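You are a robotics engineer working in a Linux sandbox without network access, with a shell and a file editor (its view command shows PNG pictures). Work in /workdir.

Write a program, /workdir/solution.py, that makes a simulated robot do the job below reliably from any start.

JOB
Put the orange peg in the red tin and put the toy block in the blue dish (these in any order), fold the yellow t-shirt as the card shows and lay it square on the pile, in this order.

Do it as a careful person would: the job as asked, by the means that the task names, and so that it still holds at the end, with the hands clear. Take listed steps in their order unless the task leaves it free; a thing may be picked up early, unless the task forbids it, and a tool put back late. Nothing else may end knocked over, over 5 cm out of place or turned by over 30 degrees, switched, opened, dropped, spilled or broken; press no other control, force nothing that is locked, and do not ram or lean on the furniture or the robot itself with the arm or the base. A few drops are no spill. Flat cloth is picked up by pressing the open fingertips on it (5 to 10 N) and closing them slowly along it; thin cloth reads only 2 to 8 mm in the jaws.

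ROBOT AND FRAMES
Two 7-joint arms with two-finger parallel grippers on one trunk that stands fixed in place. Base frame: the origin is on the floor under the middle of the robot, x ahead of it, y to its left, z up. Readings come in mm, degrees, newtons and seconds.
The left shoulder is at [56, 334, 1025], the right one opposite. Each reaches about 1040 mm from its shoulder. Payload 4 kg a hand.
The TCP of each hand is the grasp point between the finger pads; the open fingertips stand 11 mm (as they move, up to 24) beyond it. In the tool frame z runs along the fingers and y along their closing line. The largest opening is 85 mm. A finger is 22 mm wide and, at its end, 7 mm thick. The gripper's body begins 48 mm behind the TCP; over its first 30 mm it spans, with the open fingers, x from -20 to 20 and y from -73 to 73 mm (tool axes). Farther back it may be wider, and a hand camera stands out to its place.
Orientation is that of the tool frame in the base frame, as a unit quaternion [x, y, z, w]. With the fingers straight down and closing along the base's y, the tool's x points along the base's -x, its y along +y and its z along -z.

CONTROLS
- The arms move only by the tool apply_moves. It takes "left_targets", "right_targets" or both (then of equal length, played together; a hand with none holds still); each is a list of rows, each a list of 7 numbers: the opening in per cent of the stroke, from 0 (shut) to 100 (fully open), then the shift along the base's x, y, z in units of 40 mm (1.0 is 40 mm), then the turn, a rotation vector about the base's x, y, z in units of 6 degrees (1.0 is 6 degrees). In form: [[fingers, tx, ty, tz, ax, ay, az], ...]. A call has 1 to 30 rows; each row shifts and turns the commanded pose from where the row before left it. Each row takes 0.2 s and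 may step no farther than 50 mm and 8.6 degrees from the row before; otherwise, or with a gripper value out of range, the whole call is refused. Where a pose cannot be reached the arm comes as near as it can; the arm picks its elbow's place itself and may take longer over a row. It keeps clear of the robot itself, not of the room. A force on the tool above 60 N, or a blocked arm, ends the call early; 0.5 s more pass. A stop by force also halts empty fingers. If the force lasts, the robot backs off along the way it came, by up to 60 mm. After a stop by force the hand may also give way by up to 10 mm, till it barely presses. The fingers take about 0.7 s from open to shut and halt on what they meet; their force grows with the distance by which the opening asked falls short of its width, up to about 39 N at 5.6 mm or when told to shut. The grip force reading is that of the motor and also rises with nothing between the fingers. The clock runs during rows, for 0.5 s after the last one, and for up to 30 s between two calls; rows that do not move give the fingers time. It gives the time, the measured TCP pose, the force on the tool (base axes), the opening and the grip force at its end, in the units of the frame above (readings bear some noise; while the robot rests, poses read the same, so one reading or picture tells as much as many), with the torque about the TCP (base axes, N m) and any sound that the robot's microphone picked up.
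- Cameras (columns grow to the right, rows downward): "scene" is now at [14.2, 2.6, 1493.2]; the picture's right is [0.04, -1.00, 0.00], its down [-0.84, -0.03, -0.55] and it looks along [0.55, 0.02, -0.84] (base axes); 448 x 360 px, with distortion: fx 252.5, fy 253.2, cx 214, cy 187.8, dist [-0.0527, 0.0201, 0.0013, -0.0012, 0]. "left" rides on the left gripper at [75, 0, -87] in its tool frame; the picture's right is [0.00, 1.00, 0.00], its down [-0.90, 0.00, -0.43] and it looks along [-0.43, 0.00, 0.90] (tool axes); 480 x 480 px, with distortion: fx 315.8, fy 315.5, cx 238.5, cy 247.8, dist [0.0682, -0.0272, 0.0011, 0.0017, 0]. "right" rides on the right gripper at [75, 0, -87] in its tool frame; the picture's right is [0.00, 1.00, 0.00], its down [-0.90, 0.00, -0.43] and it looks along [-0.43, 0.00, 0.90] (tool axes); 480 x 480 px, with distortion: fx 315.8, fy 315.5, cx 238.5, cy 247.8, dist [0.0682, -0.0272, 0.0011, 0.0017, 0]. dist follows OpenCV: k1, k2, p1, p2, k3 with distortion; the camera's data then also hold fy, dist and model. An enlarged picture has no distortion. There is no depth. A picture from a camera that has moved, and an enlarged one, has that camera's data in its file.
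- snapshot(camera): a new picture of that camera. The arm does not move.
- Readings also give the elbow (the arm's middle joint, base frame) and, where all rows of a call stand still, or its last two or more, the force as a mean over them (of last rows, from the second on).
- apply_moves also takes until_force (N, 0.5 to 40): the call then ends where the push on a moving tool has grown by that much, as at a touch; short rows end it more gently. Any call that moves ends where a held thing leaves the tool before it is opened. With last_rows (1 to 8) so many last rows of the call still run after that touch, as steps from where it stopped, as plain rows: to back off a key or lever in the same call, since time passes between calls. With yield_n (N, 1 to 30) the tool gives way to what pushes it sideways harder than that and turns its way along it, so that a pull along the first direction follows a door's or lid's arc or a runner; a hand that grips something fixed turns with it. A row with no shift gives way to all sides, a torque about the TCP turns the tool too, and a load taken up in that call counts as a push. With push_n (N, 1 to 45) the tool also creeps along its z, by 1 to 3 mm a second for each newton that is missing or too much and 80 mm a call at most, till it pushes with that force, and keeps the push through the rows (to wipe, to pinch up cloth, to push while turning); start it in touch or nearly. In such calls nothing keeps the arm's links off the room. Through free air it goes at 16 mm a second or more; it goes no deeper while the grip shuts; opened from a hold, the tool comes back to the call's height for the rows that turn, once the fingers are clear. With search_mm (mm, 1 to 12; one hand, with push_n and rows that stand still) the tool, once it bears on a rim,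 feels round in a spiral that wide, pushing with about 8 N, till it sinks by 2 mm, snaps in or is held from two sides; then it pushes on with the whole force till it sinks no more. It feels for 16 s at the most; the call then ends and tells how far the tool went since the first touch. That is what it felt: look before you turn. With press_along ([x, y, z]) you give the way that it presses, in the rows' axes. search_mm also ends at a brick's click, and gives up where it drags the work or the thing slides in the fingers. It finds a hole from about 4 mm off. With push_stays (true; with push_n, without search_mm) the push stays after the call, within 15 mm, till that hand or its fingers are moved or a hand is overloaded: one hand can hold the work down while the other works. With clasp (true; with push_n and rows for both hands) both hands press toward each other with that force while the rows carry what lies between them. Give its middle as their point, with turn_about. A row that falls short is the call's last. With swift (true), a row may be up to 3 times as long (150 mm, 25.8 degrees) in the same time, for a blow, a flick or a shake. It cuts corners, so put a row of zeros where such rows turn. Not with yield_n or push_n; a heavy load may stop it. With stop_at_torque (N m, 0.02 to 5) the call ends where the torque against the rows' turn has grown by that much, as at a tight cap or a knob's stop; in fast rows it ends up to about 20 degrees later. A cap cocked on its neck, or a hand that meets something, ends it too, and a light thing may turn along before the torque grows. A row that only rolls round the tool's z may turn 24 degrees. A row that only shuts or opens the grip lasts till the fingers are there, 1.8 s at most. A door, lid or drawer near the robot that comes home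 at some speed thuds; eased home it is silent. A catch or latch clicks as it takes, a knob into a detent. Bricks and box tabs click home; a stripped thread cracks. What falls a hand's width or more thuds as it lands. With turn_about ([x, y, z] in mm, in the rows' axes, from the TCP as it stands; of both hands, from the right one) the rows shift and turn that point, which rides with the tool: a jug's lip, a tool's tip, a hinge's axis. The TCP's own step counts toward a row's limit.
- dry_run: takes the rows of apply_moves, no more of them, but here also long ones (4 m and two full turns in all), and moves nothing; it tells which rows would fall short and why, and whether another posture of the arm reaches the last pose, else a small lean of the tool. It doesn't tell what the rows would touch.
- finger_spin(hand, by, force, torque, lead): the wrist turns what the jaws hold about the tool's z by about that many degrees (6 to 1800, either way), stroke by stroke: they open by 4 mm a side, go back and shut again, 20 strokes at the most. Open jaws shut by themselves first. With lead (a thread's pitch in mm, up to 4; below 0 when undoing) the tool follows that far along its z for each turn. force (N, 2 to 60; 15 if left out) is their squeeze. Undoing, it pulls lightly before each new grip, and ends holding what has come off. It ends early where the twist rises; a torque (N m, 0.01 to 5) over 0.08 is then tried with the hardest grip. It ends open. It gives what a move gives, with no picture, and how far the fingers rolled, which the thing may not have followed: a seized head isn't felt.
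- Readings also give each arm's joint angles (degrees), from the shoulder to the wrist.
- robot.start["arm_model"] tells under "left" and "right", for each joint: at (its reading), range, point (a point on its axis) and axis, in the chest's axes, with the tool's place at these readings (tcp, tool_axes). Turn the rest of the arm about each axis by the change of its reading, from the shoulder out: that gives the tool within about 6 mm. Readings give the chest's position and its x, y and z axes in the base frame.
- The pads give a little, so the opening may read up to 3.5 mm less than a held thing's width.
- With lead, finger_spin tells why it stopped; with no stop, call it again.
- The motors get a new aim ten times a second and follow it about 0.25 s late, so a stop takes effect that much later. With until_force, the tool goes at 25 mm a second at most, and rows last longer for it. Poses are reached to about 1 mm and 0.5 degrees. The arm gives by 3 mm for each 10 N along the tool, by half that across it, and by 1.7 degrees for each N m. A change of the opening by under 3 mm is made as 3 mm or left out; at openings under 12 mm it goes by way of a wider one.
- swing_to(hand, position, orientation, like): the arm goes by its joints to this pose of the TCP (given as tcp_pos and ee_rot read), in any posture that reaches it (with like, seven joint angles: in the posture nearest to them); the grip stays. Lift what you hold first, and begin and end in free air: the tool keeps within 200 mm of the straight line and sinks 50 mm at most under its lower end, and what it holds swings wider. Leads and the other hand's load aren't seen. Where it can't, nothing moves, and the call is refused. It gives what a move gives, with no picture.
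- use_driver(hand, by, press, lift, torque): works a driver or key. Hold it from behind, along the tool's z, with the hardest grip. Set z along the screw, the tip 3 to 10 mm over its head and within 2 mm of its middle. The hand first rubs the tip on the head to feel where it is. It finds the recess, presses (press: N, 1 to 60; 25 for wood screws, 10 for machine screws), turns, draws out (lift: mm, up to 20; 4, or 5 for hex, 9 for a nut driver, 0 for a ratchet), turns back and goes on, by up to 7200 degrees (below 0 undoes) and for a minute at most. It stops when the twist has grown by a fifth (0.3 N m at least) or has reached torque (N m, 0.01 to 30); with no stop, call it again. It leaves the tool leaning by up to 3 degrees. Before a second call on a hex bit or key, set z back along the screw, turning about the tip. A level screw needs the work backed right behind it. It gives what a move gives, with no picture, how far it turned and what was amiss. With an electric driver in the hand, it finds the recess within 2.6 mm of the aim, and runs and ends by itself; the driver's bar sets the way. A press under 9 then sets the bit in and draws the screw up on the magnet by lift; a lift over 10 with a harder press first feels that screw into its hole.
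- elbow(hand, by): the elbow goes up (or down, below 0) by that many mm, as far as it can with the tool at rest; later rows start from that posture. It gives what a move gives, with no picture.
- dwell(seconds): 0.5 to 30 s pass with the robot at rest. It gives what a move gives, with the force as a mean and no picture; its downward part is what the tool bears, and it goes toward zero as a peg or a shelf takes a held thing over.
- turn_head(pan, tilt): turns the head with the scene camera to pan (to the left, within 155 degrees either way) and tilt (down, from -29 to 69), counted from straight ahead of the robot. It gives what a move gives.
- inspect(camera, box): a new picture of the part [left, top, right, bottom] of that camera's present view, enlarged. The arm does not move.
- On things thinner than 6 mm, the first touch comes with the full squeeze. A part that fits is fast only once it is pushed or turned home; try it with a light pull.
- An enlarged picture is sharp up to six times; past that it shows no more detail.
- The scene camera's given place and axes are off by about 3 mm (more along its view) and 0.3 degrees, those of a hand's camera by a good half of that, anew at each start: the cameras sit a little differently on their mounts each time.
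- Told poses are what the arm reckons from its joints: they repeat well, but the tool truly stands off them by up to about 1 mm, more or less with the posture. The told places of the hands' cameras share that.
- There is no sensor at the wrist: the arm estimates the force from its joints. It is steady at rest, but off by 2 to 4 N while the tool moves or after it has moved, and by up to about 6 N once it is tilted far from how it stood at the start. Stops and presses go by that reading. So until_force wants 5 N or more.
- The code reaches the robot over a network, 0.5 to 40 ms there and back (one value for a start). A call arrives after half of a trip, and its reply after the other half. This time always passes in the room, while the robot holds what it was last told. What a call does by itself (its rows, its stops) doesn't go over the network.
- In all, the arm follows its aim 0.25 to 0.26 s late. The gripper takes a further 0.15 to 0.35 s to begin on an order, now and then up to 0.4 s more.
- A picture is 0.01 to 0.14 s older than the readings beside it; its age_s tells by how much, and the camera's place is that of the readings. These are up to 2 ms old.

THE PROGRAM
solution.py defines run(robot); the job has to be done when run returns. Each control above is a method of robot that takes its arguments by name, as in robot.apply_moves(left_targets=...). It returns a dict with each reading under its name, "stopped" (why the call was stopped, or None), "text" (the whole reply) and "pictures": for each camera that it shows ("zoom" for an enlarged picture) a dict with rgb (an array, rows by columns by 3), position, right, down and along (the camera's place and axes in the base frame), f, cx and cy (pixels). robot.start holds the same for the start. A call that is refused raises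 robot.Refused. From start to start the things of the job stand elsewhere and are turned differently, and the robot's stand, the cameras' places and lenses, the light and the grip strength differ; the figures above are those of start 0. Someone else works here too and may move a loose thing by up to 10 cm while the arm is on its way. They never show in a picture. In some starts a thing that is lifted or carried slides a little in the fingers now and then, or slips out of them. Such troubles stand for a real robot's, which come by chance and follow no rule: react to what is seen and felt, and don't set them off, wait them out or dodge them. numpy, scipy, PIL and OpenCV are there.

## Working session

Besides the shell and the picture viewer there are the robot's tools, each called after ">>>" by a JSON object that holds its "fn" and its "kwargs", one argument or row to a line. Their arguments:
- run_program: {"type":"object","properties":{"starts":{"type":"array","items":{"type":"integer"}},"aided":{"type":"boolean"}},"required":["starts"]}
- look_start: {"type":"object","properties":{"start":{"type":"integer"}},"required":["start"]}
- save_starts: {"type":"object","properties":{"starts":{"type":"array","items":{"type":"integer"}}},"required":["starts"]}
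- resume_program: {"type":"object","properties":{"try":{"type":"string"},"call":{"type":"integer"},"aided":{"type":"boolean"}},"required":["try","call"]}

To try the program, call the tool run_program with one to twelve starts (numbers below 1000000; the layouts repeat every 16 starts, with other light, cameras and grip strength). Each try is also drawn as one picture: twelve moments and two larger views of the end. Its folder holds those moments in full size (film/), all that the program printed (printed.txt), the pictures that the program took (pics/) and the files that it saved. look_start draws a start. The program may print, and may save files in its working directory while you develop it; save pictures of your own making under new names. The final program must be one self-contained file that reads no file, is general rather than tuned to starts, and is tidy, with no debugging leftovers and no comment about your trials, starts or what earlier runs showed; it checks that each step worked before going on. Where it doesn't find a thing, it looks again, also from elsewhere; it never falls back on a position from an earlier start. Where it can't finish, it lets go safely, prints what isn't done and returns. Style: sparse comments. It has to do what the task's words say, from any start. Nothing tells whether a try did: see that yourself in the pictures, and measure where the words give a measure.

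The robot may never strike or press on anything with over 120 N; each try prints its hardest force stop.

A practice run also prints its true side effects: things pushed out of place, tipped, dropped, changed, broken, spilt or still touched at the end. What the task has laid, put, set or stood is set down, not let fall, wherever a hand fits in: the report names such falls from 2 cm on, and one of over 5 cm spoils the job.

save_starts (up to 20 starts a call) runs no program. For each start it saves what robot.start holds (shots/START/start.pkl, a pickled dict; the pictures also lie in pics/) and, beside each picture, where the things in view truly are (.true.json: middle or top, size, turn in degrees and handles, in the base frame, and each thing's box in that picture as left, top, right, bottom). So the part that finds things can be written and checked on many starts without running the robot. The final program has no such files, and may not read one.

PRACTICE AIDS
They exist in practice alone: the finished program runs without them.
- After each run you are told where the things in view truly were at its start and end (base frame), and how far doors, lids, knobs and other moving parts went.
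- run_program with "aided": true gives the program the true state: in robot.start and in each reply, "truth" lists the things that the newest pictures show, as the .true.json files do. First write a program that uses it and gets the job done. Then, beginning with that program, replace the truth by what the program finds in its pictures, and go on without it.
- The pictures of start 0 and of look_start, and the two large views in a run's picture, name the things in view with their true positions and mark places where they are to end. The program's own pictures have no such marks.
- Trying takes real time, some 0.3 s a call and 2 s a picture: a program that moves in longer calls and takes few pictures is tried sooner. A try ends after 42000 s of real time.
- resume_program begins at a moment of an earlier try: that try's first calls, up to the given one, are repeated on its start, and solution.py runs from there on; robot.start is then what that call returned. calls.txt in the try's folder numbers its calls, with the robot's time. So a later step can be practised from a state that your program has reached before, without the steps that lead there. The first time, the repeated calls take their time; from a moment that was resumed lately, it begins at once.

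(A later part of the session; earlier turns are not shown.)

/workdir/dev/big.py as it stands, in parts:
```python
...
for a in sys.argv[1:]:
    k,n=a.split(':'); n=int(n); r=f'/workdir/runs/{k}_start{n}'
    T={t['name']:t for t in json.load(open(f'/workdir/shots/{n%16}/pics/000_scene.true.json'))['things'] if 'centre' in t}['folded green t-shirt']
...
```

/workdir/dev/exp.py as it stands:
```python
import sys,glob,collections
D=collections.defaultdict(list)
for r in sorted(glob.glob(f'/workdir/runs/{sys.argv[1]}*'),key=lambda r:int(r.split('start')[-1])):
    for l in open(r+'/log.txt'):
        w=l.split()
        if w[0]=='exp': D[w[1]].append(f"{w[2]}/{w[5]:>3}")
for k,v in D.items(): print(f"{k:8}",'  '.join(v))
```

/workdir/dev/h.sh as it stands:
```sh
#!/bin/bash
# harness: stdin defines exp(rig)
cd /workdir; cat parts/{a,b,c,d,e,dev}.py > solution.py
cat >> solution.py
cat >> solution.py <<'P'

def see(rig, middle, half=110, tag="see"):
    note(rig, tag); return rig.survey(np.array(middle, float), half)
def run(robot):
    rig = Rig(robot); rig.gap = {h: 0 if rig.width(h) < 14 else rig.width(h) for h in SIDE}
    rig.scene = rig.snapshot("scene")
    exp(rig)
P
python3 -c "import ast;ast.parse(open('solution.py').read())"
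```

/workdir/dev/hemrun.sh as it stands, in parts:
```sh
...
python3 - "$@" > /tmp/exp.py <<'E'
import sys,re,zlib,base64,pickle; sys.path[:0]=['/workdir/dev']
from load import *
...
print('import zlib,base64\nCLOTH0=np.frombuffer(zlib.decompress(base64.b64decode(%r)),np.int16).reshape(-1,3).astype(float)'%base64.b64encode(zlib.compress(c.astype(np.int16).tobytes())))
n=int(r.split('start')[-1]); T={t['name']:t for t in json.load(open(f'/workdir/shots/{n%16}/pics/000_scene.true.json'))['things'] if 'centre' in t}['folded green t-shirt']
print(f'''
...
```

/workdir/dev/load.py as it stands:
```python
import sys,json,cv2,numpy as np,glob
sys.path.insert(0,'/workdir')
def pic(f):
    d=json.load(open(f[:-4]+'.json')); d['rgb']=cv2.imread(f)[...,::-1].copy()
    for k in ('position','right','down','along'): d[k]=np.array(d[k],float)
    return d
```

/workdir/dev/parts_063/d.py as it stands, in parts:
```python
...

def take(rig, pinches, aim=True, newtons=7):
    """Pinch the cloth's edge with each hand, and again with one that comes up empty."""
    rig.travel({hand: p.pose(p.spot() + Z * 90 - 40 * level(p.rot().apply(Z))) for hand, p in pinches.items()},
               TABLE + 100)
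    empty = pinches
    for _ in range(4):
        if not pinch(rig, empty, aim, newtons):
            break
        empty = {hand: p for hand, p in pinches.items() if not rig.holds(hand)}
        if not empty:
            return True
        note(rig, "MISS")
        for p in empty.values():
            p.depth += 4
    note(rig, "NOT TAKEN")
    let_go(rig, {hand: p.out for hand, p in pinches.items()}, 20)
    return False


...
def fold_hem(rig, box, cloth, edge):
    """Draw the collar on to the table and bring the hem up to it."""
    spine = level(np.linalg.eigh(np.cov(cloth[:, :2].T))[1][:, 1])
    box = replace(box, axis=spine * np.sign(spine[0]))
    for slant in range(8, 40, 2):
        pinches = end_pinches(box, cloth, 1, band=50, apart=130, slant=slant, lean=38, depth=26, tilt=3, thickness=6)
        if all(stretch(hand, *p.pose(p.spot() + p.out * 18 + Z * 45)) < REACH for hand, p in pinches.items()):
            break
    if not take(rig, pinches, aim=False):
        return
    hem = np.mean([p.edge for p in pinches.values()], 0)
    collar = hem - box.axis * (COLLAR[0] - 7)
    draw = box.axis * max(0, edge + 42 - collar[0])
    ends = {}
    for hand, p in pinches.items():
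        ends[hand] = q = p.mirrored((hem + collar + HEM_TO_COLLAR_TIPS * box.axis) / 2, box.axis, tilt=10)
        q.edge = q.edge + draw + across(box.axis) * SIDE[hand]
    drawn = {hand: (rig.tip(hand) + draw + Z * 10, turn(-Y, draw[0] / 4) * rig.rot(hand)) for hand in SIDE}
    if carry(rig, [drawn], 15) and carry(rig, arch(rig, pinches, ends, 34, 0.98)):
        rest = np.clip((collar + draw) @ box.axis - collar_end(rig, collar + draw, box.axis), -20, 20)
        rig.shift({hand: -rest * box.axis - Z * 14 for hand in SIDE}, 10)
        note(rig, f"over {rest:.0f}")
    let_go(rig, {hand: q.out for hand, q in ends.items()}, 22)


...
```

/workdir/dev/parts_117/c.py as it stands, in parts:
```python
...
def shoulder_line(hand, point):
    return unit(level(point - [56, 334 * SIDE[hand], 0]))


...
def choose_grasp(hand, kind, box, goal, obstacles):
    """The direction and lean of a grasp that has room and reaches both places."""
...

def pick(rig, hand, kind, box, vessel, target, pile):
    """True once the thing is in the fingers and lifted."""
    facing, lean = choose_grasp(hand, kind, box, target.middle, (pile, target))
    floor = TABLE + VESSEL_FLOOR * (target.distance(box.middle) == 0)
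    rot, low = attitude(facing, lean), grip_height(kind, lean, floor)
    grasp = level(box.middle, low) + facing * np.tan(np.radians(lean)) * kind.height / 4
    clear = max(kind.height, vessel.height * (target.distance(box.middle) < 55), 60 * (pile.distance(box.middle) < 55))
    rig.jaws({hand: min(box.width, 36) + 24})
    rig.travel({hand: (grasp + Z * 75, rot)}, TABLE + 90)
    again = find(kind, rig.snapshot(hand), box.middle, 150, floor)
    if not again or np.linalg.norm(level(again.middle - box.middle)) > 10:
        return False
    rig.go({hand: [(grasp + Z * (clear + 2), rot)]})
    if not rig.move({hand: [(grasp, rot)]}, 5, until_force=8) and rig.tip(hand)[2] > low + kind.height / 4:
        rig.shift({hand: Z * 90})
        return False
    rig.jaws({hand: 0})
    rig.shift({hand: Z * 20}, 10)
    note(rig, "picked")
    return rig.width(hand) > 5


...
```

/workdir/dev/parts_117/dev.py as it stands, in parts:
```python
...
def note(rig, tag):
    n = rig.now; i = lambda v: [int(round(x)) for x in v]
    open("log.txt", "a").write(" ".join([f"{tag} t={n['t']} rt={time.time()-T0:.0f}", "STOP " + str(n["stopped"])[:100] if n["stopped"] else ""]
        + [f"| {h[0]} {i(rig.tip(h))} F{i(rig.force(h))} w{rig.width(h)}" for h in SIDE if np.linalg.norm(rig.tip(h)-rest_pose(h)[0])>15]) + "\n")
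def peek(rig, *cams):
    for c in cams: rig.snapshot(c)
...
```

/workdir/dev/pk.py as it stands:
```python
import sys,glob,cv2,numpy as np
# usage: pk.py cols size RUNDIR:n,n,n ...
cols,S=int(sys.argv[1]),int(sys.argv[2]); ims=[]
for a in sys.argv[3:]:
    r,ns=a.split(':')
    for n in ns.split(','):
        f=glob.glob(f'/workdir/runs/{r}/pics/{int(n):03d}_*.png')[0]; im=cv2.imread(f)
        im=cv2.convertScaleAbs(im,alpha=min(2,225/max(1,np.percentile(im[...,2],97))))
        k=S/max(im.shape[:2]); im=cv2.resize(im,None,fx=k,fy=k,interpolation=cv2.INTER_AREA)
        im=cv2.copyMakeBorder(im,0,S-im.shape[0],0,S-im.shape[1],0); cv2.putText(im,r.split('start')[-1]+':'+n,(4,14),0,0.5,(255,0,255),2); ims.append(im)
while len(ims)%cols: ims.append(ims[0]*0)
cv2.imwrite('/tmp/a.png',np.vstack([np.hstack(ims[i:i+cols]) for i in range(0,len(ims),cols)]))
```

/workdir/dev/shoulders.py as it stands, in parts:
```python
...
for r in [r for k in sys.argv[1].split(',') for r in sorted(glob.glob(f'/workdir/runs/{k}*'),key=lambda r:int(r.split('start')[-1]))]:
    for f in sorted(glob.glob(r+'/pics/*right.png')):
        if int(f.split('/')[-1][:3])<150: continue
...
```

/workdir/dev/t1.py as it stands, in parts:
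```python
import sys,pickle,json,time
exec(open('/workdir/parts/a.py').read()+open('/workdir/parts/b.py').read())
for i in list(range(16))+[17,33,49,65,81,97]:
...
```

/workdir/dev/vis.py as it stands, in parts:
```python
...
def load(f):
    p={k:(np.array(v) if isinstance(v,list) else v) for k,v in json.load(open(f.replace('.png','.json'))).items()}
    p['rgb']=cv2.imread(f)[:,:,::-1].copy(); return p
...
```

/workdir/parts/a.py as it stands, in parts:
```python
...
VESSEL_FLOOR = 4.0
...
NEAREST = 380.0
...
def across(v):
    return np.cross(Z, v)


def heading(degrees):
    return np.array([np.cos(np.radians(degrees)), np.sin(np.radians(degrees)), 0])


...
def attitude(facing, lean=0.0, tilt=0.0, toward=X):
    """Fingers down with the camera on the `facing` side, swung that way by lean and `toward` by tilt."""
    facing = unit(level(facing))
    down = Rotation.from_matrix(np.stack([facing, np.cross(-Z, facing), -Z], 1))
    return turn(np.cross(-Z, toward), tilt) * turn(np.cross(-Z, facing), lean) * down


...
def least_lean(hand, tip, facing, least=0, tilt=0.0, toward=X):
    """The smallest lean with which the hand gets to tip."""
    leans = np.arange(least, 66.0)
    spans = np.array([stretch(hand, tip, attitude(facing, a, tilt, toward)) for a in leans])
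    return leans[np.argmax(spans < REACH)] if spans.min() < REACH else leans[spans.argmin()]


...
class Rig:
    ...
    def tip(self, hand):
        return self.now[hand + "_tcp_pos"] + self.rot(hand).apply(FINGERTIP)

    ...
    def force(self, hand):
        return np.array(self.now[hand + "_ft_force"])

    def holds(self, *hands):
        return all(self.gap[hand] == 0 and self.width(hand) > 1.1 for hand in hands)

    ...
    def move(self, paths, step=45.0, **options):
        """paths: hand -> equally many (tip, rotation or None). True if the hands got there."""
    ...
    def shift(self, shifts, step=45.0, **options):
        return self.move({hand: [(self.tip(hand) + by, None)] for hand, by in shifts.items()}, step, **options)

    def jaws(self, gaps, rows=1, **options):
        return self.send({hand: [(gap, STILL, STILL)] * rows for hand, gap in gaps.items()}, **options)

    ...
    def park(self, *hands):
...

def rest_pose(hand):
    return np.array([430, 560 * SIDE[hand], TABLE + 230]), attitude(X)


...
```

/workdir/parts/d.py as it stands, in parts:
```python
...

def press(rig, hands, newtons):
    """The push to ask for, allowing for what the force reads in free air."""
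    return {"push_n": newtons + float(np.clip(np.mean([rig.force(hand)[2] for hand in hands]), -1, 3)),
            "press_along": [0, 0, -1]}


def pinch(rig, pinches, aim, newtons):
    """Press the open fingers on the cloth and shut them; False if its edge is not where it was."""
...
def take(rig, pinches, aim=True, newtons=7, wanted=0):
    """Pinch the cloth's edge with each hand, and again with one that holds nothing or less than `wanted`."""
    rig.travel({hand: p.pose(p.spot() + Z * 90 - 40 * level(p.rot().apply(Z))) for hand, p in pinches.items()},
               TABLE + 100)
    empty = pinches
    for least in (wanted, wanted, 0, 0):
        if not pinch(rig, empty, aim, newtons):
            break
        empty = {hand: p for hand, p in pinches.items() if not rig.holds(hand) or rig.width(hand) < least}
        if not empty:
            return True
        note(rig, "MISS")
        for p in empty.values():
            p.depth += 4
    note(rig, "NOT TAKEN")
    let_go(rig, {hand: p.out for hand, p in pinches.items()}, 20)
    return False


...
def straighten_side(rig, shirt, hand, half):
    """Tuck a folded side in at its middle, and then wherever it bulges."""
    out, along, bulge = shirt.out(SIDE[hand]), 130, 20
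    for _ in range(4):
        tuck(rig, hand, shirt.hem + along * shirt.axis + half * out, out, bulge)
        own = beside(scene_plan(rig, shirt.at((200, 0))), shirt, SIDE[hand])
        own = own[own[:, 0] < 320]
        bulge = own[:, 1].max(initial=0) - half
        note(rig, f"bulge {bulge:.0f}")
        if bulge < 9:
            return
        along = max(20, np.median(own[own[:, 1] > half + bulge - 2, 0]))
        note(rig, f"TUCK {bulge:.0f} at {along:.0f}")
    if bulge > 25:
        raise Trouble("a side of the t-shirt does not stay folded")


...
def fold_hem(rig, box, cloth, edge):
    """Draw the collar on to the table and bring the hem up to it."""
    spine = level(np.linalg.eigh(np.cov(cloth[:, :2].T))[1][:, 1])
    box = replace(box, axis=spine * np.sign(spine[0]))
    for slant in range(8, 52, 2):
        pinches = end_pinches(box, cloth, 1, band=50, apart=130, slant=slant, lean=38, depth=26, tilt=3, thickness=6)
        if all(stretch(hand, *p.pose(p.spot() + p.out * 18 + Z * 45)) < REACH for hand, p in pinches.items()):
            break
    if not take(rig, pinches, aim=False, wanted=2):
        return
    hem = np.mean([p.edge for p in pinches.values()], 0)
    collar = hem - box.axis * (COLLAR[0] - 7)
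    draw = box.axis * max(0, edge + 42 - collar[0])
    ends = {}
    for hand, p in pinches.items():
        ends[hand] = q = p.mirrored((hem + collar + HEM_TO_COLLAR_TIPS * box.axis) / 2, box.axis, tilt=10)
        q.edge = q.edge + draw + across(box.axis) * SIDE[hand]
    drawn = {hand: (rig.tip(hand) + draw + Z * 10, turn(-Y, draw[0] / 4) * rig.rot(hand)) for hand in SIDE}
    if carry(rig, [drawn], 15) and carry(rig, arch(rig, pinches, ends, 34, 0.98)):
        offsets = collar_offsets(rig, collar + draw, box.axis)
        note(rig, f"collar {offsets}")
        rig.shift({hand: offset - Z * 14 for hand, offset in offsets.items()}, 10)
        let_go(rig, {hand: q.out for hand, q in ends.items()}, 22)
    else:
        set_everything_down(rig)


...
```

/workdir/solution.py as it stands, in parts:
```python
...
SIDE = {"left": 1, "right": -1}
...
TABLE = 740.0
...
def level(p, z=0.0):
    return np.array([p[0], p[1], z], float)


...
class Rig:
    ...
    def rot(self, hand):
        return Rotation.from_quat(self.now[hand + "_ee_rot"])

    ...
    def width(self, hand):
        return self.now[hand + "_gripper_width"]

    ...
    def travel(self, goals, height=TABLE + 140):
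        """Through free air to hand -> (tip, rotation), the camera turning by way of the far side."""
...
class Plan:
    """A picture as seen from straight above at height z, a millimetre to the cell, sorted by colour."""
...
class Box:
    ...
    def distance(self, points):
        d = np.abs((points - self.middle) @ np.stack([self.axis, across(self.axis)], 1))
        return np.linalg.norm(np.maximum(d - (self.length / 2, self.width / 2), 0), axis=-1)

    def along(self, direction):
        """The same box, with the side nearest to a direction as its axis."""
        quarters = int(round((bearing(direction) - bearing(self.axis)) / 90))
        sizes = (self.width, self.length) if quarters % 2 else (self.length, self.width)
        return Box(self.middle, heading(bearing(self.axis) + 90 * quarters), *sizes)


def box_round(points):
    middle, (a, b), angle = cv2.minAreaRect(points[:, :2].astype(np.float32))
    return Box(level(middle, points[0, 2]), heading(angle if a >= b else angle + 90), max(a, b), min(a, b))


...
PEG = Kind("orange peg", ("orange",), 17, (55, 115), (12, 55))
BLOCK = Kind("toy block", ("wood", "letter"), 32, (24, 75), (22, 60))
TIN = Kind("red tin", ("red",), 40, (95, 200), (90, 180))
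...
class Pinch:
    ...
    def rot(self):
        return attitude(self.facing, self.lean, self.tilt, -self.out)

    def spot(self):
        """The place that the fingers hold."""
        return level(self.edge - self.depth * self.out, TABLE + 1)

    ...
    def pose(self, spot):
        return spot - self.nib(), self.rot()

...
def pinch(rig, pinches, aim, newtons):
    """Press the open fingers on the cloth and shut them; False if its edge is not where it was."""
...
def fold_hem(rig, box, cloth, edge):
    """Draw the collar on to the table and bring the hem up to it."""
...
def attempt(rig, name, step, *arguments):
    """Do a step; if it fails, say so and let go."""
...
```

>>> {"fn": "resume_program", "kwargs": {
  "try": "089_start147",
  "call": 179
}}

```text
start 147: the program ran to its end; ended at 463 s after 92 calls; force stops 0; side effects: none; picture: runs/122_start147/film.png
truly, at the start (base frame, mm): orange peg middle [500.0, 358.0, 748.0], turned 108.0 degrees; red tin top [705.0, 385.0, 744.0], turned -90.0 degrees; toy block middle [663.0, -162.0, 756.0], turned 6.0 degrees; blue dish top [745.0, -370.0, 744.0], turned -90.0 degrees; yellow t-shirt middle [688.0, 54.0, 742.0], its own corners (two of the hem, then the upper outer ends) [[482.0, 203.0, 742.0], [484.0, -98.0, 743.0], [790.0, -176.0, 743.0], [787.0, 285.0, 743.0]], the middle of its top edge [868.0, 55.0, 742.0], 100% lying open; folded green t-shirt middle [580.0, -330.0, 791.0], turned -90.0 degrees; folded cream t-shirt middle [582.0, -325.0, 770.0], turned -89.0 degrees; folded blue t-shirt middle [577.0, -331.0, 750.0], turned -91.0 degrees; red tin middle [705.0, 385.0, 760.0], turned -90.0 degrees; blue dish middle [745.0, -370.0, 750.0], turned -90.0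 degrees
truly, at the end (base frame, mm): orange peg middle [707.0, 383.0, 752.0], turned -180.0 degrees; red tin top [705.0, 385.0, 744.0], turned -90.0 degrees; toy block middle [746.0, -371.0, 760.0], turned -3.0 degrees; blue dish top [745.0, -370.0, 744.0], turned -90.0 degrees; yellow t-shirt middle [573.0, -330.0, 813.0], its own corners (two of the hem, then the upper outer ends) [[657.0, -324.0, 810.0], [651.0, -372.0, 811.0], [601.0, -296.0, 810.0], [593.0, -378.0, 819.0]], the middle of its top edge [662.0, -338.0, 807.0], 25% lying open; folded green t-shirt middle [581.0, -330.0, 791.0], turned -90.0 degrees; folded cream t-shirt middle [582.0, -325.0, 770.0], turned -89.0 degrees; folded blue t-shirt middle [577.0, -331.0, 750.0], turned -91.0 degrees; red tin middle [705.0, 385.0, 760.0], turned -90.0 degrees; blue dish middle [745.0, -370.0, 750.0], turned -90.0 degrees
[1.6, 2.8]
```

```bash
cd /workdir && dev/hemrun.sh 077_start125 1
```

```text
strip picture /workdir/runs/077_start125/pics/187_right.png call 156 held at 163
```

>>> {"fn": "resume_program", "kwargs": {
  "try": "077_start125",
  "call": 163
}}

```text
start 125: the program ran to its end; ended at 377 s after 64 calls; force stops 0; side effects: none; picture: runs/123_start125/film.png
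truly, at the start (base frame, mm): orange peg middle [599.0, 328.0, 748.0], turned 24.0 degrees; red tin top [568.0, 482.0, 744.0], turned -106.0 degrees; toy block middle [725.0, -206.0, 756.0], turned 108.0 degrees; blue dish top [695.0, -320.0, 744.0], turned -90.0 degrees; yellow t-shirt middle [625.0, 90.0, 742.0], its own corners (two of the hem, then the upper outer ends) [[420.0, 241.0, 742.0], [420.0, -61.0, 743.0], [726.0, -140.0, 743.0], [726.0, 320.0, 743.0]], the middle of its top edge [805.0, 90.0, 742.0], 100% lying open; red tin middle [568.0, 482.0, 760.0], turned -106.0 degrees; folded green t-shirt middle [530.0, -280.0, 791.0], turned -90.0 degrees; folded cream t-shirt middle [532.0, -275.0, 770.0], turned -89.0 degrees; folded blue t-shirt middle [527.0, -281.0, 750.0], turned -91.0 degrees
truly, at the end (base frame, mm): orange peg middle [570.0, 482.0, 752.0], turned 19.0 degrees; red tin top [568.0, 482.0, 744.0], turned -106.0 degrees; toy block middle [692.0, -323.0, 760.0], turned -179.0 degrees; blue dish top [695.0, -320.0, 744.0], turned -90.0 degrees; yellow t-shirt middle [517.0, -284.0, 813.0], its own corners (two of the hem, then the upper outer ends) [[600.0, -257.0, 811.0], [590.0, -322.0, 810.0], [524.0, -239.0, 810.0], [543.0, -333.0, 816.0]], the middle of its top edge [611.0, -290.0, 803.0], 27% lying open; red tin middle [568.0, 482.0, 760.0], turned -106.0 degrees; folded green t-shirt middle [531.0, -280.0, 791.0], turned -90.0 degrees; folded cream t-shirt middle [532.0, -275.0, 770.0], turned -89.0 degrees; folded blue t-shirt middle [527.0, -281.0, 750.0], turned -91.0 degrees; blue dish middle [695.0, -320.0, 750.0], turned -90.0 degrees
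[2.9, 1.5]
```

```bash
cd /workdir && dev/hemrun.sh 074_start110 1; cp dev/final_117.py solution.py; for r in $(ls runs | tail -3); do echo $r; grep -E 'behind|MISS|AGAIN|look|PUT|TROUB' runs/$r/log.txt | cut -c1-130; done; cat > dev/ends.py <<'E'
import sys; sys.path[:0]=['/workdir/dev']
from load import *
from final_117 import *
# usage: ends.py size RUN:START ...
ims=[]; S=int(sys.argv[1])
for a in sys.argv[2:]:
    k,n=a.split(':'); n=int(n); r=f'/workdir/runs/{k}_start{n}'
    T={t['name']:t for t in json.load(open(f'/workdir/shots/{n%16}/pics/000_scene.true.json'))['things'] if 'centre' in t}['folded green t-shirt']
    im=Plan(pic(sorted(glob.glob(r+'/pics/*right.png'))[-1]),level(T['centre'],801),125,812).rgb[::-1,::-1,::-1].copy()
    im=cv2.resize(cv2.convertScaleAbs(im,alpha=min(2,225/max(1,np.percentile(im[...,2],97)))),(S,S),interpolation=cv2.INTER_AREA); cv2.putText(im,a,(4,14),0,.45,(255,0,255),1); ims.append(im)
cv2.imwrite('/tmp/c.png',np.hstack(ims))
E
python3 dev/ends.py 250 080:130 121:130 089:147 122:147 077:125 123:125
```

```text
121_start130
122_start147
behind 0 t=331.1 rt=915  | l [563, 60, 822] F[0, 1, 4] w7.6 | r [561, -16, 820] F[-1, 0, 0] w4.4
look [10. -5. -7. 11.] t=364.6 rt=1297  | r [583, -423, 989] F[-1, 0, 1] w40.0
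look [ 5. -4. -7. 11.] t=386.1 rt=1373  | r [582, -423, 987] F[-1, -1, 1] w30.0
look [ 1. -5. -5. 10.] t=407.3 rt=1435  | r [582, -423, 987] F[-2, 0, 1] w30.0
look [ 0. -5. -5.  9.] t=425.6 rt=1456  | r [582, -423, 988] F[-1, -1, 1] w40.0
look [ 0. -5. -5.  9.] t=442.8 rt=1474  | r [582, -422, 988] F[-1, -1, 0] w40.0
look [ 0. -5. -5.  8.] t=459.3 rt=1493  | r [582, -423, 987] F[0, 0, 1] w40.0
123_start125
behind 0 t=323.3 rt=1042  | l [515, 105, 821] F[-2, 0, 1] w7.7 | r [515, 30, 821] F[-1, 1, -2] w6.8
look [ 1. -3. -2. -1.] t=354.2 rt=1329  | r [529, -374, 988] F[0, 1, -1] w40.0
look [-3. -1.  1.  0.] t=373.7 rt=1399  | r [529, -374, 988] F[0, 2, -1] w29.9Traceback (most recent call last):
  File "<stdin>", line 7, in <module>
AttributeError: 'NoneType' object has no attribute 'start'
grep: runs/121_start130/log.txt: No such file or directory
Traceback (most recent call last):
  File "/workdir/dev/ends.py", line 9, in <module>
    im=Plan(pic(sorted(glob.glob(r+'/pics/*right.png'))[-1]),level(T['centre'],801),125,812).rgb[::-1,::-1,::-1].copy()
                ~~~~~~~~~~~~~~~~~~~~~~~~~~~~~~~~~~~~~~~^^^^
IndexError: list index out of range
```

View /tmp/c.png

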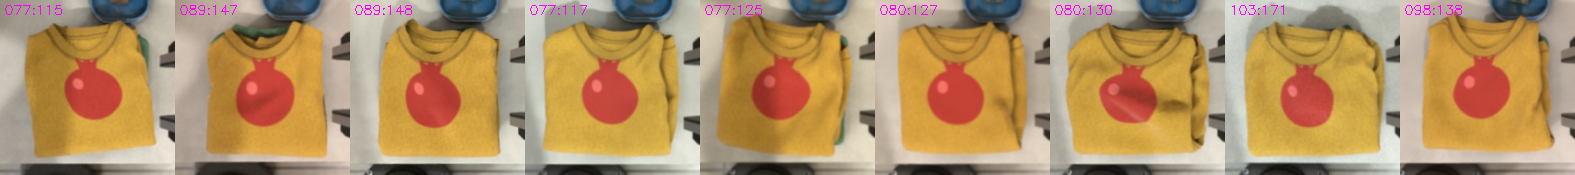

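```bash
cd /workdir && python3 dev/ends.py 260 117:195 120:195 089:147 122:147 077:125 123:125 && echo ok; ls runs | grep -E 'start110'; sed -n '/^strip/,$p' runs/074_start110/log.txt | cut -c1-140 | head -16
```

```text
ok
074_start110
075_start110
076_start110
strip Box(middle=array([572.43,  75.03, 746.  ]), axis=array([1.  , 0.01, 0.  ]), length=403.7537841796875, width=178.83030700683594) t=250.
down t=258.9 rt=866  | l [768, 139, 747] F[-2, -2, 7] w36.1 | r [769, 18, 750] F[-2, 0, 2] w35.7
shut t=260.9 rt=890  | l [753, 135, 748] F[-1, -1, 6] w2.7 | r [754, 22, 750] F[1, 0, 6] w1.9
bundle Box(middle=array([584.78,  79.94, 748.  ]), axis=array([ 1., -0.,  0.]), length=323.2120056152344, width=179.3031463623047) t=273.6 r
down t=282.3 rt=981  | l [739, 137, 749] F[0, -2, 6] w35.3 | r [739, 20, 750] F[-3, -2, 3] w35.3
shut t=284.2 rt=1013  | l [723, 136, 749] F[0, 1, 7] w3.4 | r [723, 24, 750] F[-2, -2, 6] w3.0
over -20 t=292.7 rt=1157  | l [520, 142, 768] F[-1, -1, -3] w3.4 | r [512, 26, 768] F[-3, 0, 0] w2.7
bundle Box(middle=array([562.5,  86.5, 748. ]), axis=array([1., 0., 0.]), length=175.0, width=197.0) t=302.9 rt=1201  | r [524, -24, 918] F[
pile Box(middle=array([ 529.11, -284.04,  804.42]), axis=array([1.  , 0.01, 0.  ]), length=198.5452117919922, width=180.36038208007812) t=31
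down t=321.8 rt=1241  | l [499, 119, 749] F[-4, 0, 8] w65.4 | r [496, 42, 751] F[-2, 0, 2] w62.7
shut t=324.7 rt=1319  | l [533, 117, 752] F[-4, -1, 9] w9.1 | r [530, 45, 753] F[-3, 0, 8] w7.6
behind 3332 t=326.8 rt=1370  | l [547, 118, 808] F[0, -3, -5] w8.4 | r [546, 43, 807] F[-1, 0, 2] w7.6
PUT BACK t=333.1 rt=1478  | l [500, 120, 840] F[0, 1, -3] w39.5 | r [500, 41, 841] F[-3, 0, 0] w40.3
down t=348.2 rt=1514  | l [475, 114, 751] F[-4, 0, 6] w65.4 | r [486, 38, 754] F[-3, 0, 7] w63.8
shut t=350.1 rt=1558  | l [510, 115, 750] F[-1, 1, 5] w8.7 | r [518, 42, 752] F[-5, -2, 7] w8.0
behind 2122 t=353.0 rt=1640  | l [530, 117, 814] F[1, -1, -2] w8.4 | r [534, 43, 813] F[-3, -1, 0] w7.6
```

View /tmp/c.png

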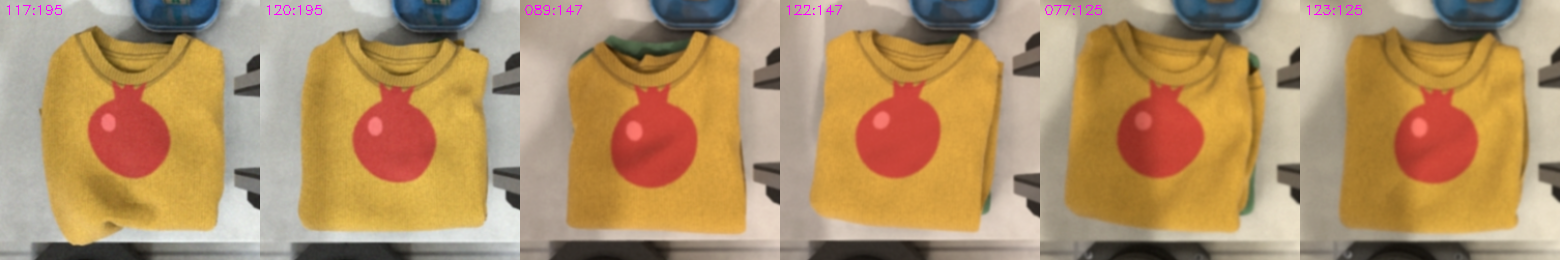

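```bash
cd /workdir && cat > dev/hempinch.sh <<'S'
#!/bin/bash
# usage: hempinch.sh RUNDIR tilt : only the first hem pinch, with another tilt
cd /workdir
dev/hemrun.sh $1 0 2>&1
cat >> solution.py <<P

_ends = end_pinches
def end_pinches(*a, **k):
    return _ends(*a, **{**k, "tilt": $2})
def take(rig, pinches, aim=True, newtons=7, wanted=0):
    rig.travel({hand: p.pose(p.spot() + Z * 90 - 40 * level(p.rot().apply(Z))) for hand, p in pinches.items()}, TABLE + 100)
    pinch(rig, pinches, aim, newtons)
    print("tilt $2", [rig.width(h) for h in SIDE]); peek(rig, "left", "right")
def exp(rig):
    fold_hem(rig, box_round(CLOTH0).along(X), CLOTH0, 390)
P
S
chmod +x dev/hempinch.sh; dev/hempinch.sh 117_start195 7
```

```text
strip picture /workdir/runs/117_start195/pics/255_right.png call 219 held at 226
```

>>> {"fn": "resume_program", "kwargs": {
  "try": "117_start195",
  "call": 219
}}

```text
start 195: the program ran to its end; ended at 342 s after 10 calls; force stops 0; side effects: kt tee is still touched; picture: runs/124_start195/film.png
truly, at the start (base frame, mm): orange peg middle [500.0, 358.0, 748.0], turned 108.0 degrees; red tin top [705.0, 385.0, 744.0], turned -90.0 degrees; toy block middle [663.0, -162.0, 756.0], turned 6.0 degrees; blue dish top [745.0, -370.0, 744.0], turned -90.0 degrees; yellow t-shirt middle [688.0, 54.0, 742.0], its own corners (two of the hem, then the upper outer ends) [[482.0, 203.0, 742.0], [484.0, -98.0, 743.0], [790.0, -176.0, 743.0], [787.0, 285.0, 743.0]], the middle of its top edge [868.0, 55.0, 742.0], 100% lying open; folded green t-shirt middle [580.0, -330.0, 791.0], turned -90.0 degrees; red tin middle [705.0, 385.0, 760.0], turned -90.0 degrees; folded cream t-shirt middle [582.0, -325.0, 770.0],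 turned -89.0 degrees; folded blue t-shirt middle [577.0, -331.0, 750.0], turned -91.0 degrees; blue dish middle [745.0, -370.0, 750.0], turned -90.0 degrees
truly, at the end (base frame, mm): orange peg middle [620.0, 378.0, 748.0], turned 94.0 degrees; red tin top [703.0, 385.0, 744.0], turned -90.0 degrees; toy block middle [743.0, -371.0, 760.0], turned 87.0 degrees; blue dish top [745.0, -370.0, 744.0], turned -90.0 degrees; yellow t-shirt middle [611.0, 24.0, 748.0], its own corners (two of the hem, then the upper outer ends) [[795.0, 41.0, 752.0], [795.0, -3.0, 758.0], [520.0, 63.0, 757.0], [525.0, 12.0, 758.0]], the middle of its top edge [439.0, 22.0, 741.0], 52% lying open; folding card middle [1016.0, 134.0, 873.0], turned -90.0 degrees; red tin middle [703.0, 385.0, 760.0], turned -90.0 degrees; blue dish middle [745.0, -370.0, 750.0], turned -90.0 degrees; folded cream t-shirt middle [582.0, -325.0, 770.0], turned -89.0 degrees; folded green t-shirt middle [580.0, -330.0, 791.0], turned -90.0 degrees; folded blue t-shirt middle [577.0, -331.0, 750.0], turned -91.0 degrees
tilt 7 [2.5, 1.9]
```

```bash
cd /workdir && dev/hempinch.sh 080_start130 7
```

```text
strip picture /workdir/runs/080_start130/pics/187_right.png call 156 held at 163
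```

>>> {"fn": "resume_program", "kwargs": {
  "try": "080_start130",
  "call": 156
}}

```text
start 130: the program ran to its end; ended at 257 s after 10 calls; force stops 0; side effects: kt tee is still touched; picture: runs/125_start130/film.png
truly, at the start (base frame, mm): orange peg middle [471.0, 388.0, 748.0], turned 29.0 degrees; red tin top [655.0, 385.0, 744.0], turned -90.0 degrees; toy block middle [770.0, -219.0, 756.0], turned -109.0 degrees; blue dish top [695.0, -370.0, 744.0], turned -90.0 degrees; yellow t-shirt middle [641.0, 57.0, 742.0], its own corners (two of the hem, then the upper outer ends) [[442.0, 215.0, 742.0], [430.0, -85.0, 742.0], [732.0, -177.0, 743.0], [751.0, 283.0, 743.0]], the middle of its top edge [821.0, 49.0, 742.0], 100% lying open; red tin middle [655.0, 385.0, 760.0], turned -90.0 degrees; folded green t-shirt middle [530.0, -330.0, 791.0], turned -90.0 degrees; folded cream t-shirt middle [532.0, -325.0, 770.0], turned -89.0 degrees; folded blue t-shirt middle [527.0, -331.0, 750.0], turned -91.0 degrees
truly, at the end (base frame, mm): orange peg middle [656.0, 383.0, 752.0], turned 9.0 degrees; red tin top [655.0, 385.0, 744.0], turned -90.0 degrees; toy block middle [695.0, -371.0, 760.0], turned -93.0 degrees; blue dish top [695.0, -370.0, 744.0], turned -90.0 degrees; yellow t-shirt middle [565.0, 23.0, 749.0], its own corners (two of the hem, then the upper outer ends) [[753.0, 37.0, 757.0], [743.0, 5.0, 757.0], [488.0, 63.0, 776.0], [455.0, 10.0, 754.0]], the middle of its top edge [390.0, 21.0, 742.0], 51% lying open; folding card middle [966.0, -85.0, 873.0], turned -84.0 degrees; red tin middle [655.0, 385.0, 760.0], turned -90.0 degrees; blue dish middle [695.0, -370.0, 750.0], turned -90.0 degrees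; folded cream t-shirt middle [532.0, -325.0, 770.0], turned -89.0 degrees; folded green t-shirt middle [530.0, -330.0, 791.0], turned -90.0 degrees; folded blue t-shirt middle [527.0, -331.0, 750.0], turned -91.0 degrees
tilt 7 [2.7, 1.9]
```

```bash
cd /workdir && dev/hempinch.sh 077_start125 7
```

```text
strip picture /workdir/runs/077_start125/pics/187_right.png call 156 held at 163
```

>>> {"fn": "resume_program", "kwargs": {
  "try": "077_start125",
  "call": 156
}}

```text
start 125: the program ran to its end; ended at 272 s after 10 calls; force stops 0; side effects: kt tee is still touched; picture: runs/126_start125/film.png
truly, at the start (base frame, mm): orange peg middle [599.0, 328.0, 748.0], turned 24.0 degrees; red tin top [568.0, 482.0, 744.0], turned -106.0 degrees; toy block middle [725.0, -206.0, 756.0], turned 108.0 degrees; blue dish top [695.0, -320.0, 744.0], turned -90.0 degrees; yellow t-shirt middle [625.0, 90.0, 742.0], its own corners (two of the hem, then the upper outer ends) [[420.0, 241.0, 742.0], [420.0, -61.0, 743.0], [726.0, -140.0, 743.0], [726.0, 320.0, 743.0]], the middle of its top edge [805.0, 90.0, 742.0], 100% lying open; red tin middle [568.0, 482.0, 760.0], turned -106.0 degrees; folded green t-shirt middle [530.0, -280.0, 791.0], turned -90.0 degrees; folded cream t-shirt middle [532.0, -275.0, 770.0], turned -89.0 degrees; folded blue t-shirt middle [527.0, -281.0, 750.0], turned -91.0 degrees
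truly, at the end (base frame, mm): orange peg middle [570.0, 482.0, 752.0], turned 19.0 degrees; red tin top [568.0, 482.0, 744.0], turned -106.0 degrees; toy block middle [692.0, -323.0, 760.0], turned -179.0 degrees; blue dish top [695.0, -320.0, 744.0], turned -90.0 degrees; yellow t-shirt middle [570.0, 74.0, 748.0], its own corners (two of the hem, then the upper outer ends) [[758.0, 88.0, 754.0], [757.0, 41.0, 751.0], [494.0, 123.0, 762.0], [478.0, 30.0, 751.0]], the middle of its top edge [398.0, 74.0, 742.0], 52% lying open; folding card middle [1001.0, 5.0, 873.0], turned -90.0 degrees; blue dish middle [695.0, -320.0, 750.0], turned -90.0 degrees; folded cream t-shirt middle [532.0, -275.0, 770.0], turned -89.0 degrees; folded green t-shirt middle [530.0, -280.0, 791.0], turned -90.0 degrees; folded blue t-shirt middle [527.0, -281.0, 750.0], turned -91.0 degrees; red tin middle [568.0, 482.0, 760.0], turned -106.0 degrees
tilt 7 [2.4, 2.0]
```

```bash
cd /workdir && cp dev/final_117.py solution.py
```

```text
(no output)
```

```bash
cd /workdir && python3 - <<'E'
import glob,cv2,numpy as np
rows=[]
for r,ks in (('119_start195',(266,267)),('124_start195',None),('125_start130',None),('126_start125',None)):
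    fs=sorted(glob.glob(f'runs/{r}/pics/*.png'))[-2:] if not ks else [glob.glob(f'runs/{r}/pics/{k}_*.png')[0] for k in ks]
    col=[]
    for f in fs:
        im=cv2.imread(f)[20:340,110:370]; im=cv2.convertScaleAbs(im,alpha=min(2,225/max(1,np.percentile(im[...,2],97)))); im=cv2.resize(im,None,fx=1.2,fy=1.2); cv2.putText(im,r[:3]+' '+f.split('_')[-1][:-4],(4,14),0,.5,(255,0,255),2); col.append(im)
    rows.append(np.vstack(col))
cv2.imwrite('/tmp/a.png',np.hstack(rows))
E
```

```text
(no output)
```

View /tmp/a.png

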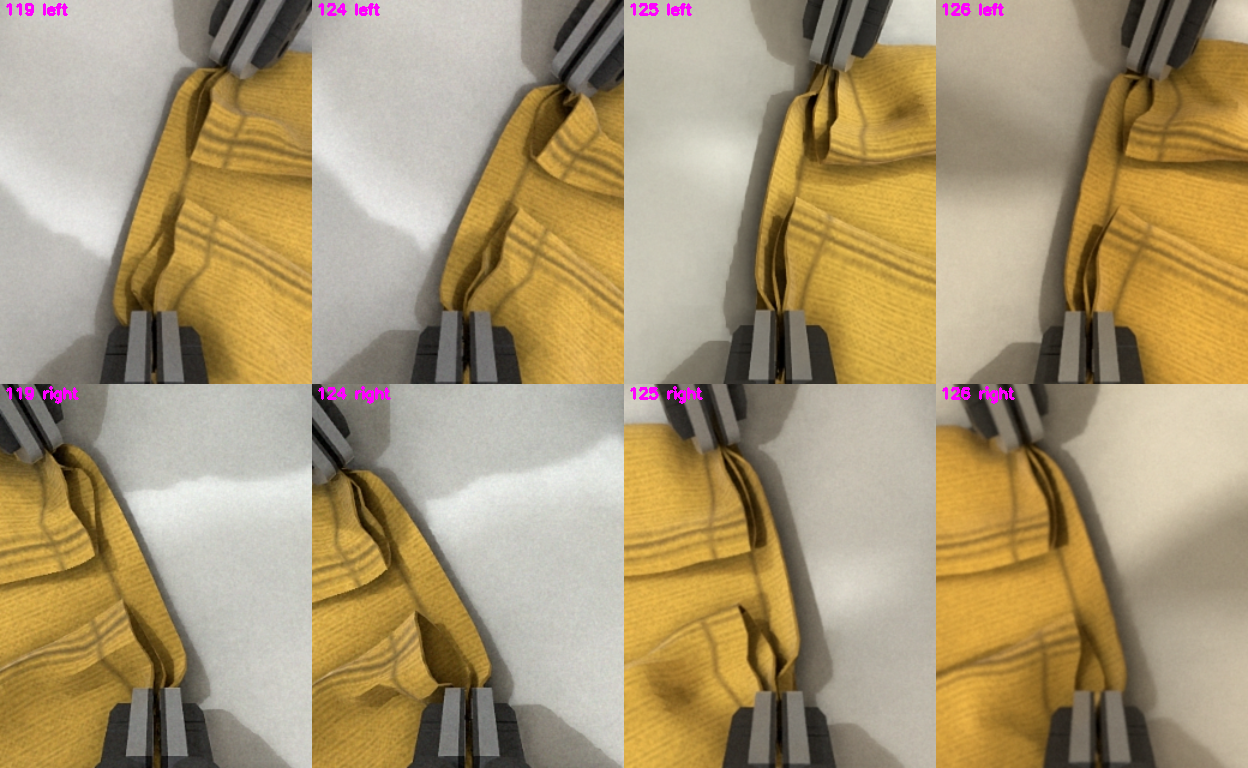

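```bash
cd /workdir && python3 - <<'E'
def sub(f, a, b):
    s = open(f).read(); assert s.count(a) == 1, (f, a, s.count(a)); open(f, 'w').write(s.replace(a, b))
d='parts/d.py'
sub(d, '''def take(rig, pinches, aim=True, newtons=7, wanted=0):
    """Pinch the cloth's edge with each hand, and again with one that holds nothing or less than `wanted`."""''',
'''def take(rig, pinches, aim=True, newtons=7):
    """Pinch the cloth's edge with each hand, and again with one that holds nothing."""''')
sub(d, 'for least in (wanted, wanted, 0, 0):', 'for _ in range(4):')
sub(d, ' if not rig.holds(hand) or rig.width(hand) < least}', ' if not rig.holds(hand)}')
sub(d, 'take(rig, pinches, aim=False, wanted=2)', 'take(rig, pinches, aim=False)')
sub(d, 'lean=38, depth=26, tilt=3, thickness=6', 'lean=38, depth=26, tilt=6, thickness=6')
sub(d, '''def press(rig, hands, newtons):
    """The push to ask for, allowing for what the force reads in free air."""
    return {"push_n": newtons + float(np.clip(np.mean([rig.force(hand)[2] for hand in hands]), -1, 3)),
            "press_along": [0, 0, -1]}


''', '')
sub('parts/a.py', '''def rest_pose(hand):''', '''def press(rig, hands, newtons):
    """The push to ask for, allowing for what the force reads in free air."""
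    return {"push_n": newtons + float(np.clip(np.mean([rig.force(hand)[2] for hand in hands]), -1, 3)),
            "press_along": [0, 0, -1]}


def rest_pose(hand):''')
c='parts/c.py'
sub(c, '''def pick(rig, hand, kind, box, vessel, target, pile):
    """True once the thing is in the fingers and lifted."""
    facing, lean = choose_grasp(hand, kind, box, target.middle, (pile, target))
    floor = TABLE + VESSEL_FLOOR * (target.distance(box.middle) == 0)
''', '''def cramped(box, facing, gap, obstacles):
    """True if a thing lies so close beside an obstacle that an open finger would land on that."""
    fingers = np.array([box.middle + side * (gap / 2 + 12) * across(facing) + along * facing
                        for side in (1, -1) for along in (-11, 11)])
    return (all(other.distance(box.middle) > 0 for other in obstacles)
            and any(other.distance(fingers).min() == 0 for other in obstacles))


def draw_clear(rig, hand, kind, box, obstacles):
    """Slide a thing away from the obstacles, with the shut fingers pressed on its top."""
    def room(spot):
        return min(spot[0] - NEAREST - 20, *(other.distance(spot) for other in obstacles))

    away = max((40 * heading(degrees) for degrees in range(0, 360, 10)), key=lambda way: room(box.middle + way))
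    facing = away if away @ shoulder_line(hand, box.middle) > 0 else -away
    top = level(box.middle + away / 10, TABLE + kind.height)
    rot = attitude(facing, max(least_lean(hand, spot + Z * 55, facing) for spot in (top, top + away)))
    rig.jaws({hand: 3})
    rig.travel({hand: (top + Z * 55, rot)}, TABLE + 90)
    push = press(rig, [hand], 5)
    rig.move({hand: [(top - Z * 8, rot)]}, 4, until_force=6)
    if rig.tip(hand)[2] < top[2] + 12:
        rig.shift({hand: away}, 4, **push)
    note(rig, "drawn clear")
    rig.shift({hand: Z * 55})


def pick(rig, hand, kind, box, vessel, target, pile):
    """True once the thing is in the fingers and lifted."""
    facing, lean = choose_grasp(hand, kind, box, target.middle, (pile, target))
    gap = min(box.width, 36) + 24
    if cramped(box, facing, gap, (pile, target)):
        draw_clear(rig, hand, kind, box, (pile, target))
        return False
    floor = TABLE + VESSEL_FLOOR * (target.distance(box.middle) == 0)
    if pile.distance(box.middle) == 0:
        floor = pile.middle[2]
''')
sub(c, 'rig.jaws({hand: min(box.width, 36) + 24})', 'rig.jaws({hand: gap})')
E
dev/mk.sh final; python3 - <<'E'
import sys,json; sys.path[:0]=['/workdir']
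from solution import *
for n in range(16):
    T={}
    for cam in ('left','right','scene'):
        T.update({t['name']:t for t in json.load(open(f'/workdir/shots/{n}/pics/000_{cam}.true.json'))['things'] if 'centre' in t})
    def B(k): t=T[k]; return Box(np.array(t['centre'],float),heading(t['yaw']),*t['size'][:2])
    g=T['folded green t-shirt']['centre']
    pile=Box(np.array(g,float),X,199,180); dish=B('blue dish') if 'blue dish' in T else Box(np.array(g)+[165,-40,0],X,100,100)
    out=[]
    for kind,b,v,h in ((PEG,B('orange peg'),B('red tin'),'left'),(BLOCK,B('toy block'),dish,'right')):
        f,l=choose_grasp(h,kind,b,v.middle,(pile,v)); gap=min(b.width+3,36)+24
        out.append(next((e for e in range(0,60,2) if cramped(b,f,gap+2*e,(pile,v))),60))
    print(n,out,end='; ')
E
dev/h.sh <<'E'
def exp(rig):
    attempt(rig, "peg", stow, PEG, TIN, 1)
    rig.park()
E
```

```text
1302 solution.py
0 [60, 60]; 1 [60, 60]; 2 [60, 60]; 3 [60, 60]; 4 [60, 22]; 5 [60, 56]; 6 [60, 60]; 7 [60, 40]; 8 [60, 60]; 9 [60, 60]; 10 [60, 60]; 11 [60, 46]; 12 [38, 60]; 13 [58, 56]; 14 [8, 42]; 15 [60, 60]; 
```

>>> {"fn": "resume_program", "kwargs": {
  "try": "117_start195",
  "call": 22
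}}

```text
start 195: the program ran to its end; ended at 137 s after 79 calls; force stops 0; side effects: none; picture: runs/127_start195/film.png
truly, at the start (base frame, mm): orange peg middle [500.0, 358.0, 748.0], turned 108.0 degrees; red tin top [705.0, 385.0, 744.0], turned -90.0 degrees; toy block middle [663.0, -162.0, 756.0], turned 6.0 degrees; blue dish top [745.0, -370.0, 744.0], turned -90.0 degrees; yellow t-shirt middle [688.0, 54.0, 742.0], its own corners (two of the hem, then the upper outer ends) [[482.0, 203.0, 742.0], [484.0, -98.0, 743.0], [790.0, -176.0, 743.0], [787.0, 285.0, 743.0]], the middle of its top edge [868.0, 55.0, 742.0], 100% lying open; folded green t-shirt middle [580.0, -330.0, 791.0], turned -90.0 degrees; red tin middle [705.0, 385.0, 760.0], turned -90.0 degrees; folded cream t-shirt middle [582.0, -325.0, 770.0], turned -89.0 degrees; folded blue t-shirt middle [577.0, -331.0, 750.0], turned -91.0 degrees; blue dish middle [745.0, -370.0, 750.0], turned -90.0 degrees
truly, at the end (base frame, mm): orange peg middle [609.0, 373.0, 748.0], turned 104.0 degrees; red tin top [705.0, 385.0, 744.0], turned -90.0 degrees; toy block middle [663.0, -162.0, 756.0], turned 6.0 degrees; blue dish top [745.0, -370.0, 744.0], turned -90.0 degrees; yellow t-shirt middle [688.0, 54.0, 742.0], its own corners (two of the hem, then the upper outer ends) [[482.0, 203.0, 742.0], [484.0, -98.0, 743.0], [790.0, -176.0, 743.0], [787.0, 285.0, 743.0]], the middle of its top edge [868.0, 55.0, 742.0], 100% lying open; folded green t-shirt middle [580.0, -330.0, 791.0], turned -90.0 degrees; folded cream t-shirt middle [582.0, -325.0, 770.0], turned -89.0 degrees; folded blue t-shirt middle [577.0, -331.0, 750.0], turned -91.0 degrees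; red tin middle [705.0, 385.0, 760.0], turned -90.0 degrees; blue dish middle [745.0, -370.0, 750.0], turned -90.0 degrees
Not done: peg (the orange peg is not in the red tin).
```

```bash
cd /workdir && cp dev/final_117.py solution.py; r=$(ls runs | tail -1); cut -c1-140 runs/$r/log.txt; n=$(ls runs/$r/pics | grep left.png | cut -c1-3 | awk '$1>26' | tail -7 | paste -sd,); python3 dev/pk.py 7 230 $r:$n && echo $r $n
```

```text
drawn clear t=49.5 rt=44  | l [577, 377, 748] F[2, 0, 1] w1.9
AGAIN t=50.4 rt=44  | l [576, 377, 804] F[2, -1, 0] w1.9
drawn clear t=66.6 rt=60  | l [576, 376, 746] F[1, -1, 0] w1.9
AGAIN t=67.5 rt=60  | l [576, 376, 802] F[2, 0, -1] w1.9
drawn clear t=83.3 rt=76  | l [571, 375, 749] F[1, -1, 0] w1.9
AGAIN t=84.2 rt=76  | l [570, 375, 804] F[1, 1, -2] w1.9
drawn clear t=100.2 rt=92  | l [571, 373, 748] F[1, -1, 0] w1.9
AGAIN t=101.1 rt=93  | l [570, 373, 803] F[0, 0, -1] w1.9
drawn clear t=117.1 rt=108  | l [567, 372, 750] F[1, 1, -1] w1.9
AGAIN t=118.0 rt=109  | l [566, 372, 805] F[1, 0, -1] w1.9
drawn clear t=134.0 rt=124  | l [566, 371, 748] F[1, 0, 0] w1.9
AGAIN t=134.9 rt=125  | l [566, 371, 803] F[0, -2, 0] w1.9
TROUBLE peg: the orange peg is not in the red tin t=134.9 rt=125  | l [566, 371, 803] F[0, -2, 0] w1.9
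127_start195 068,082,084,098,100,114,116
```

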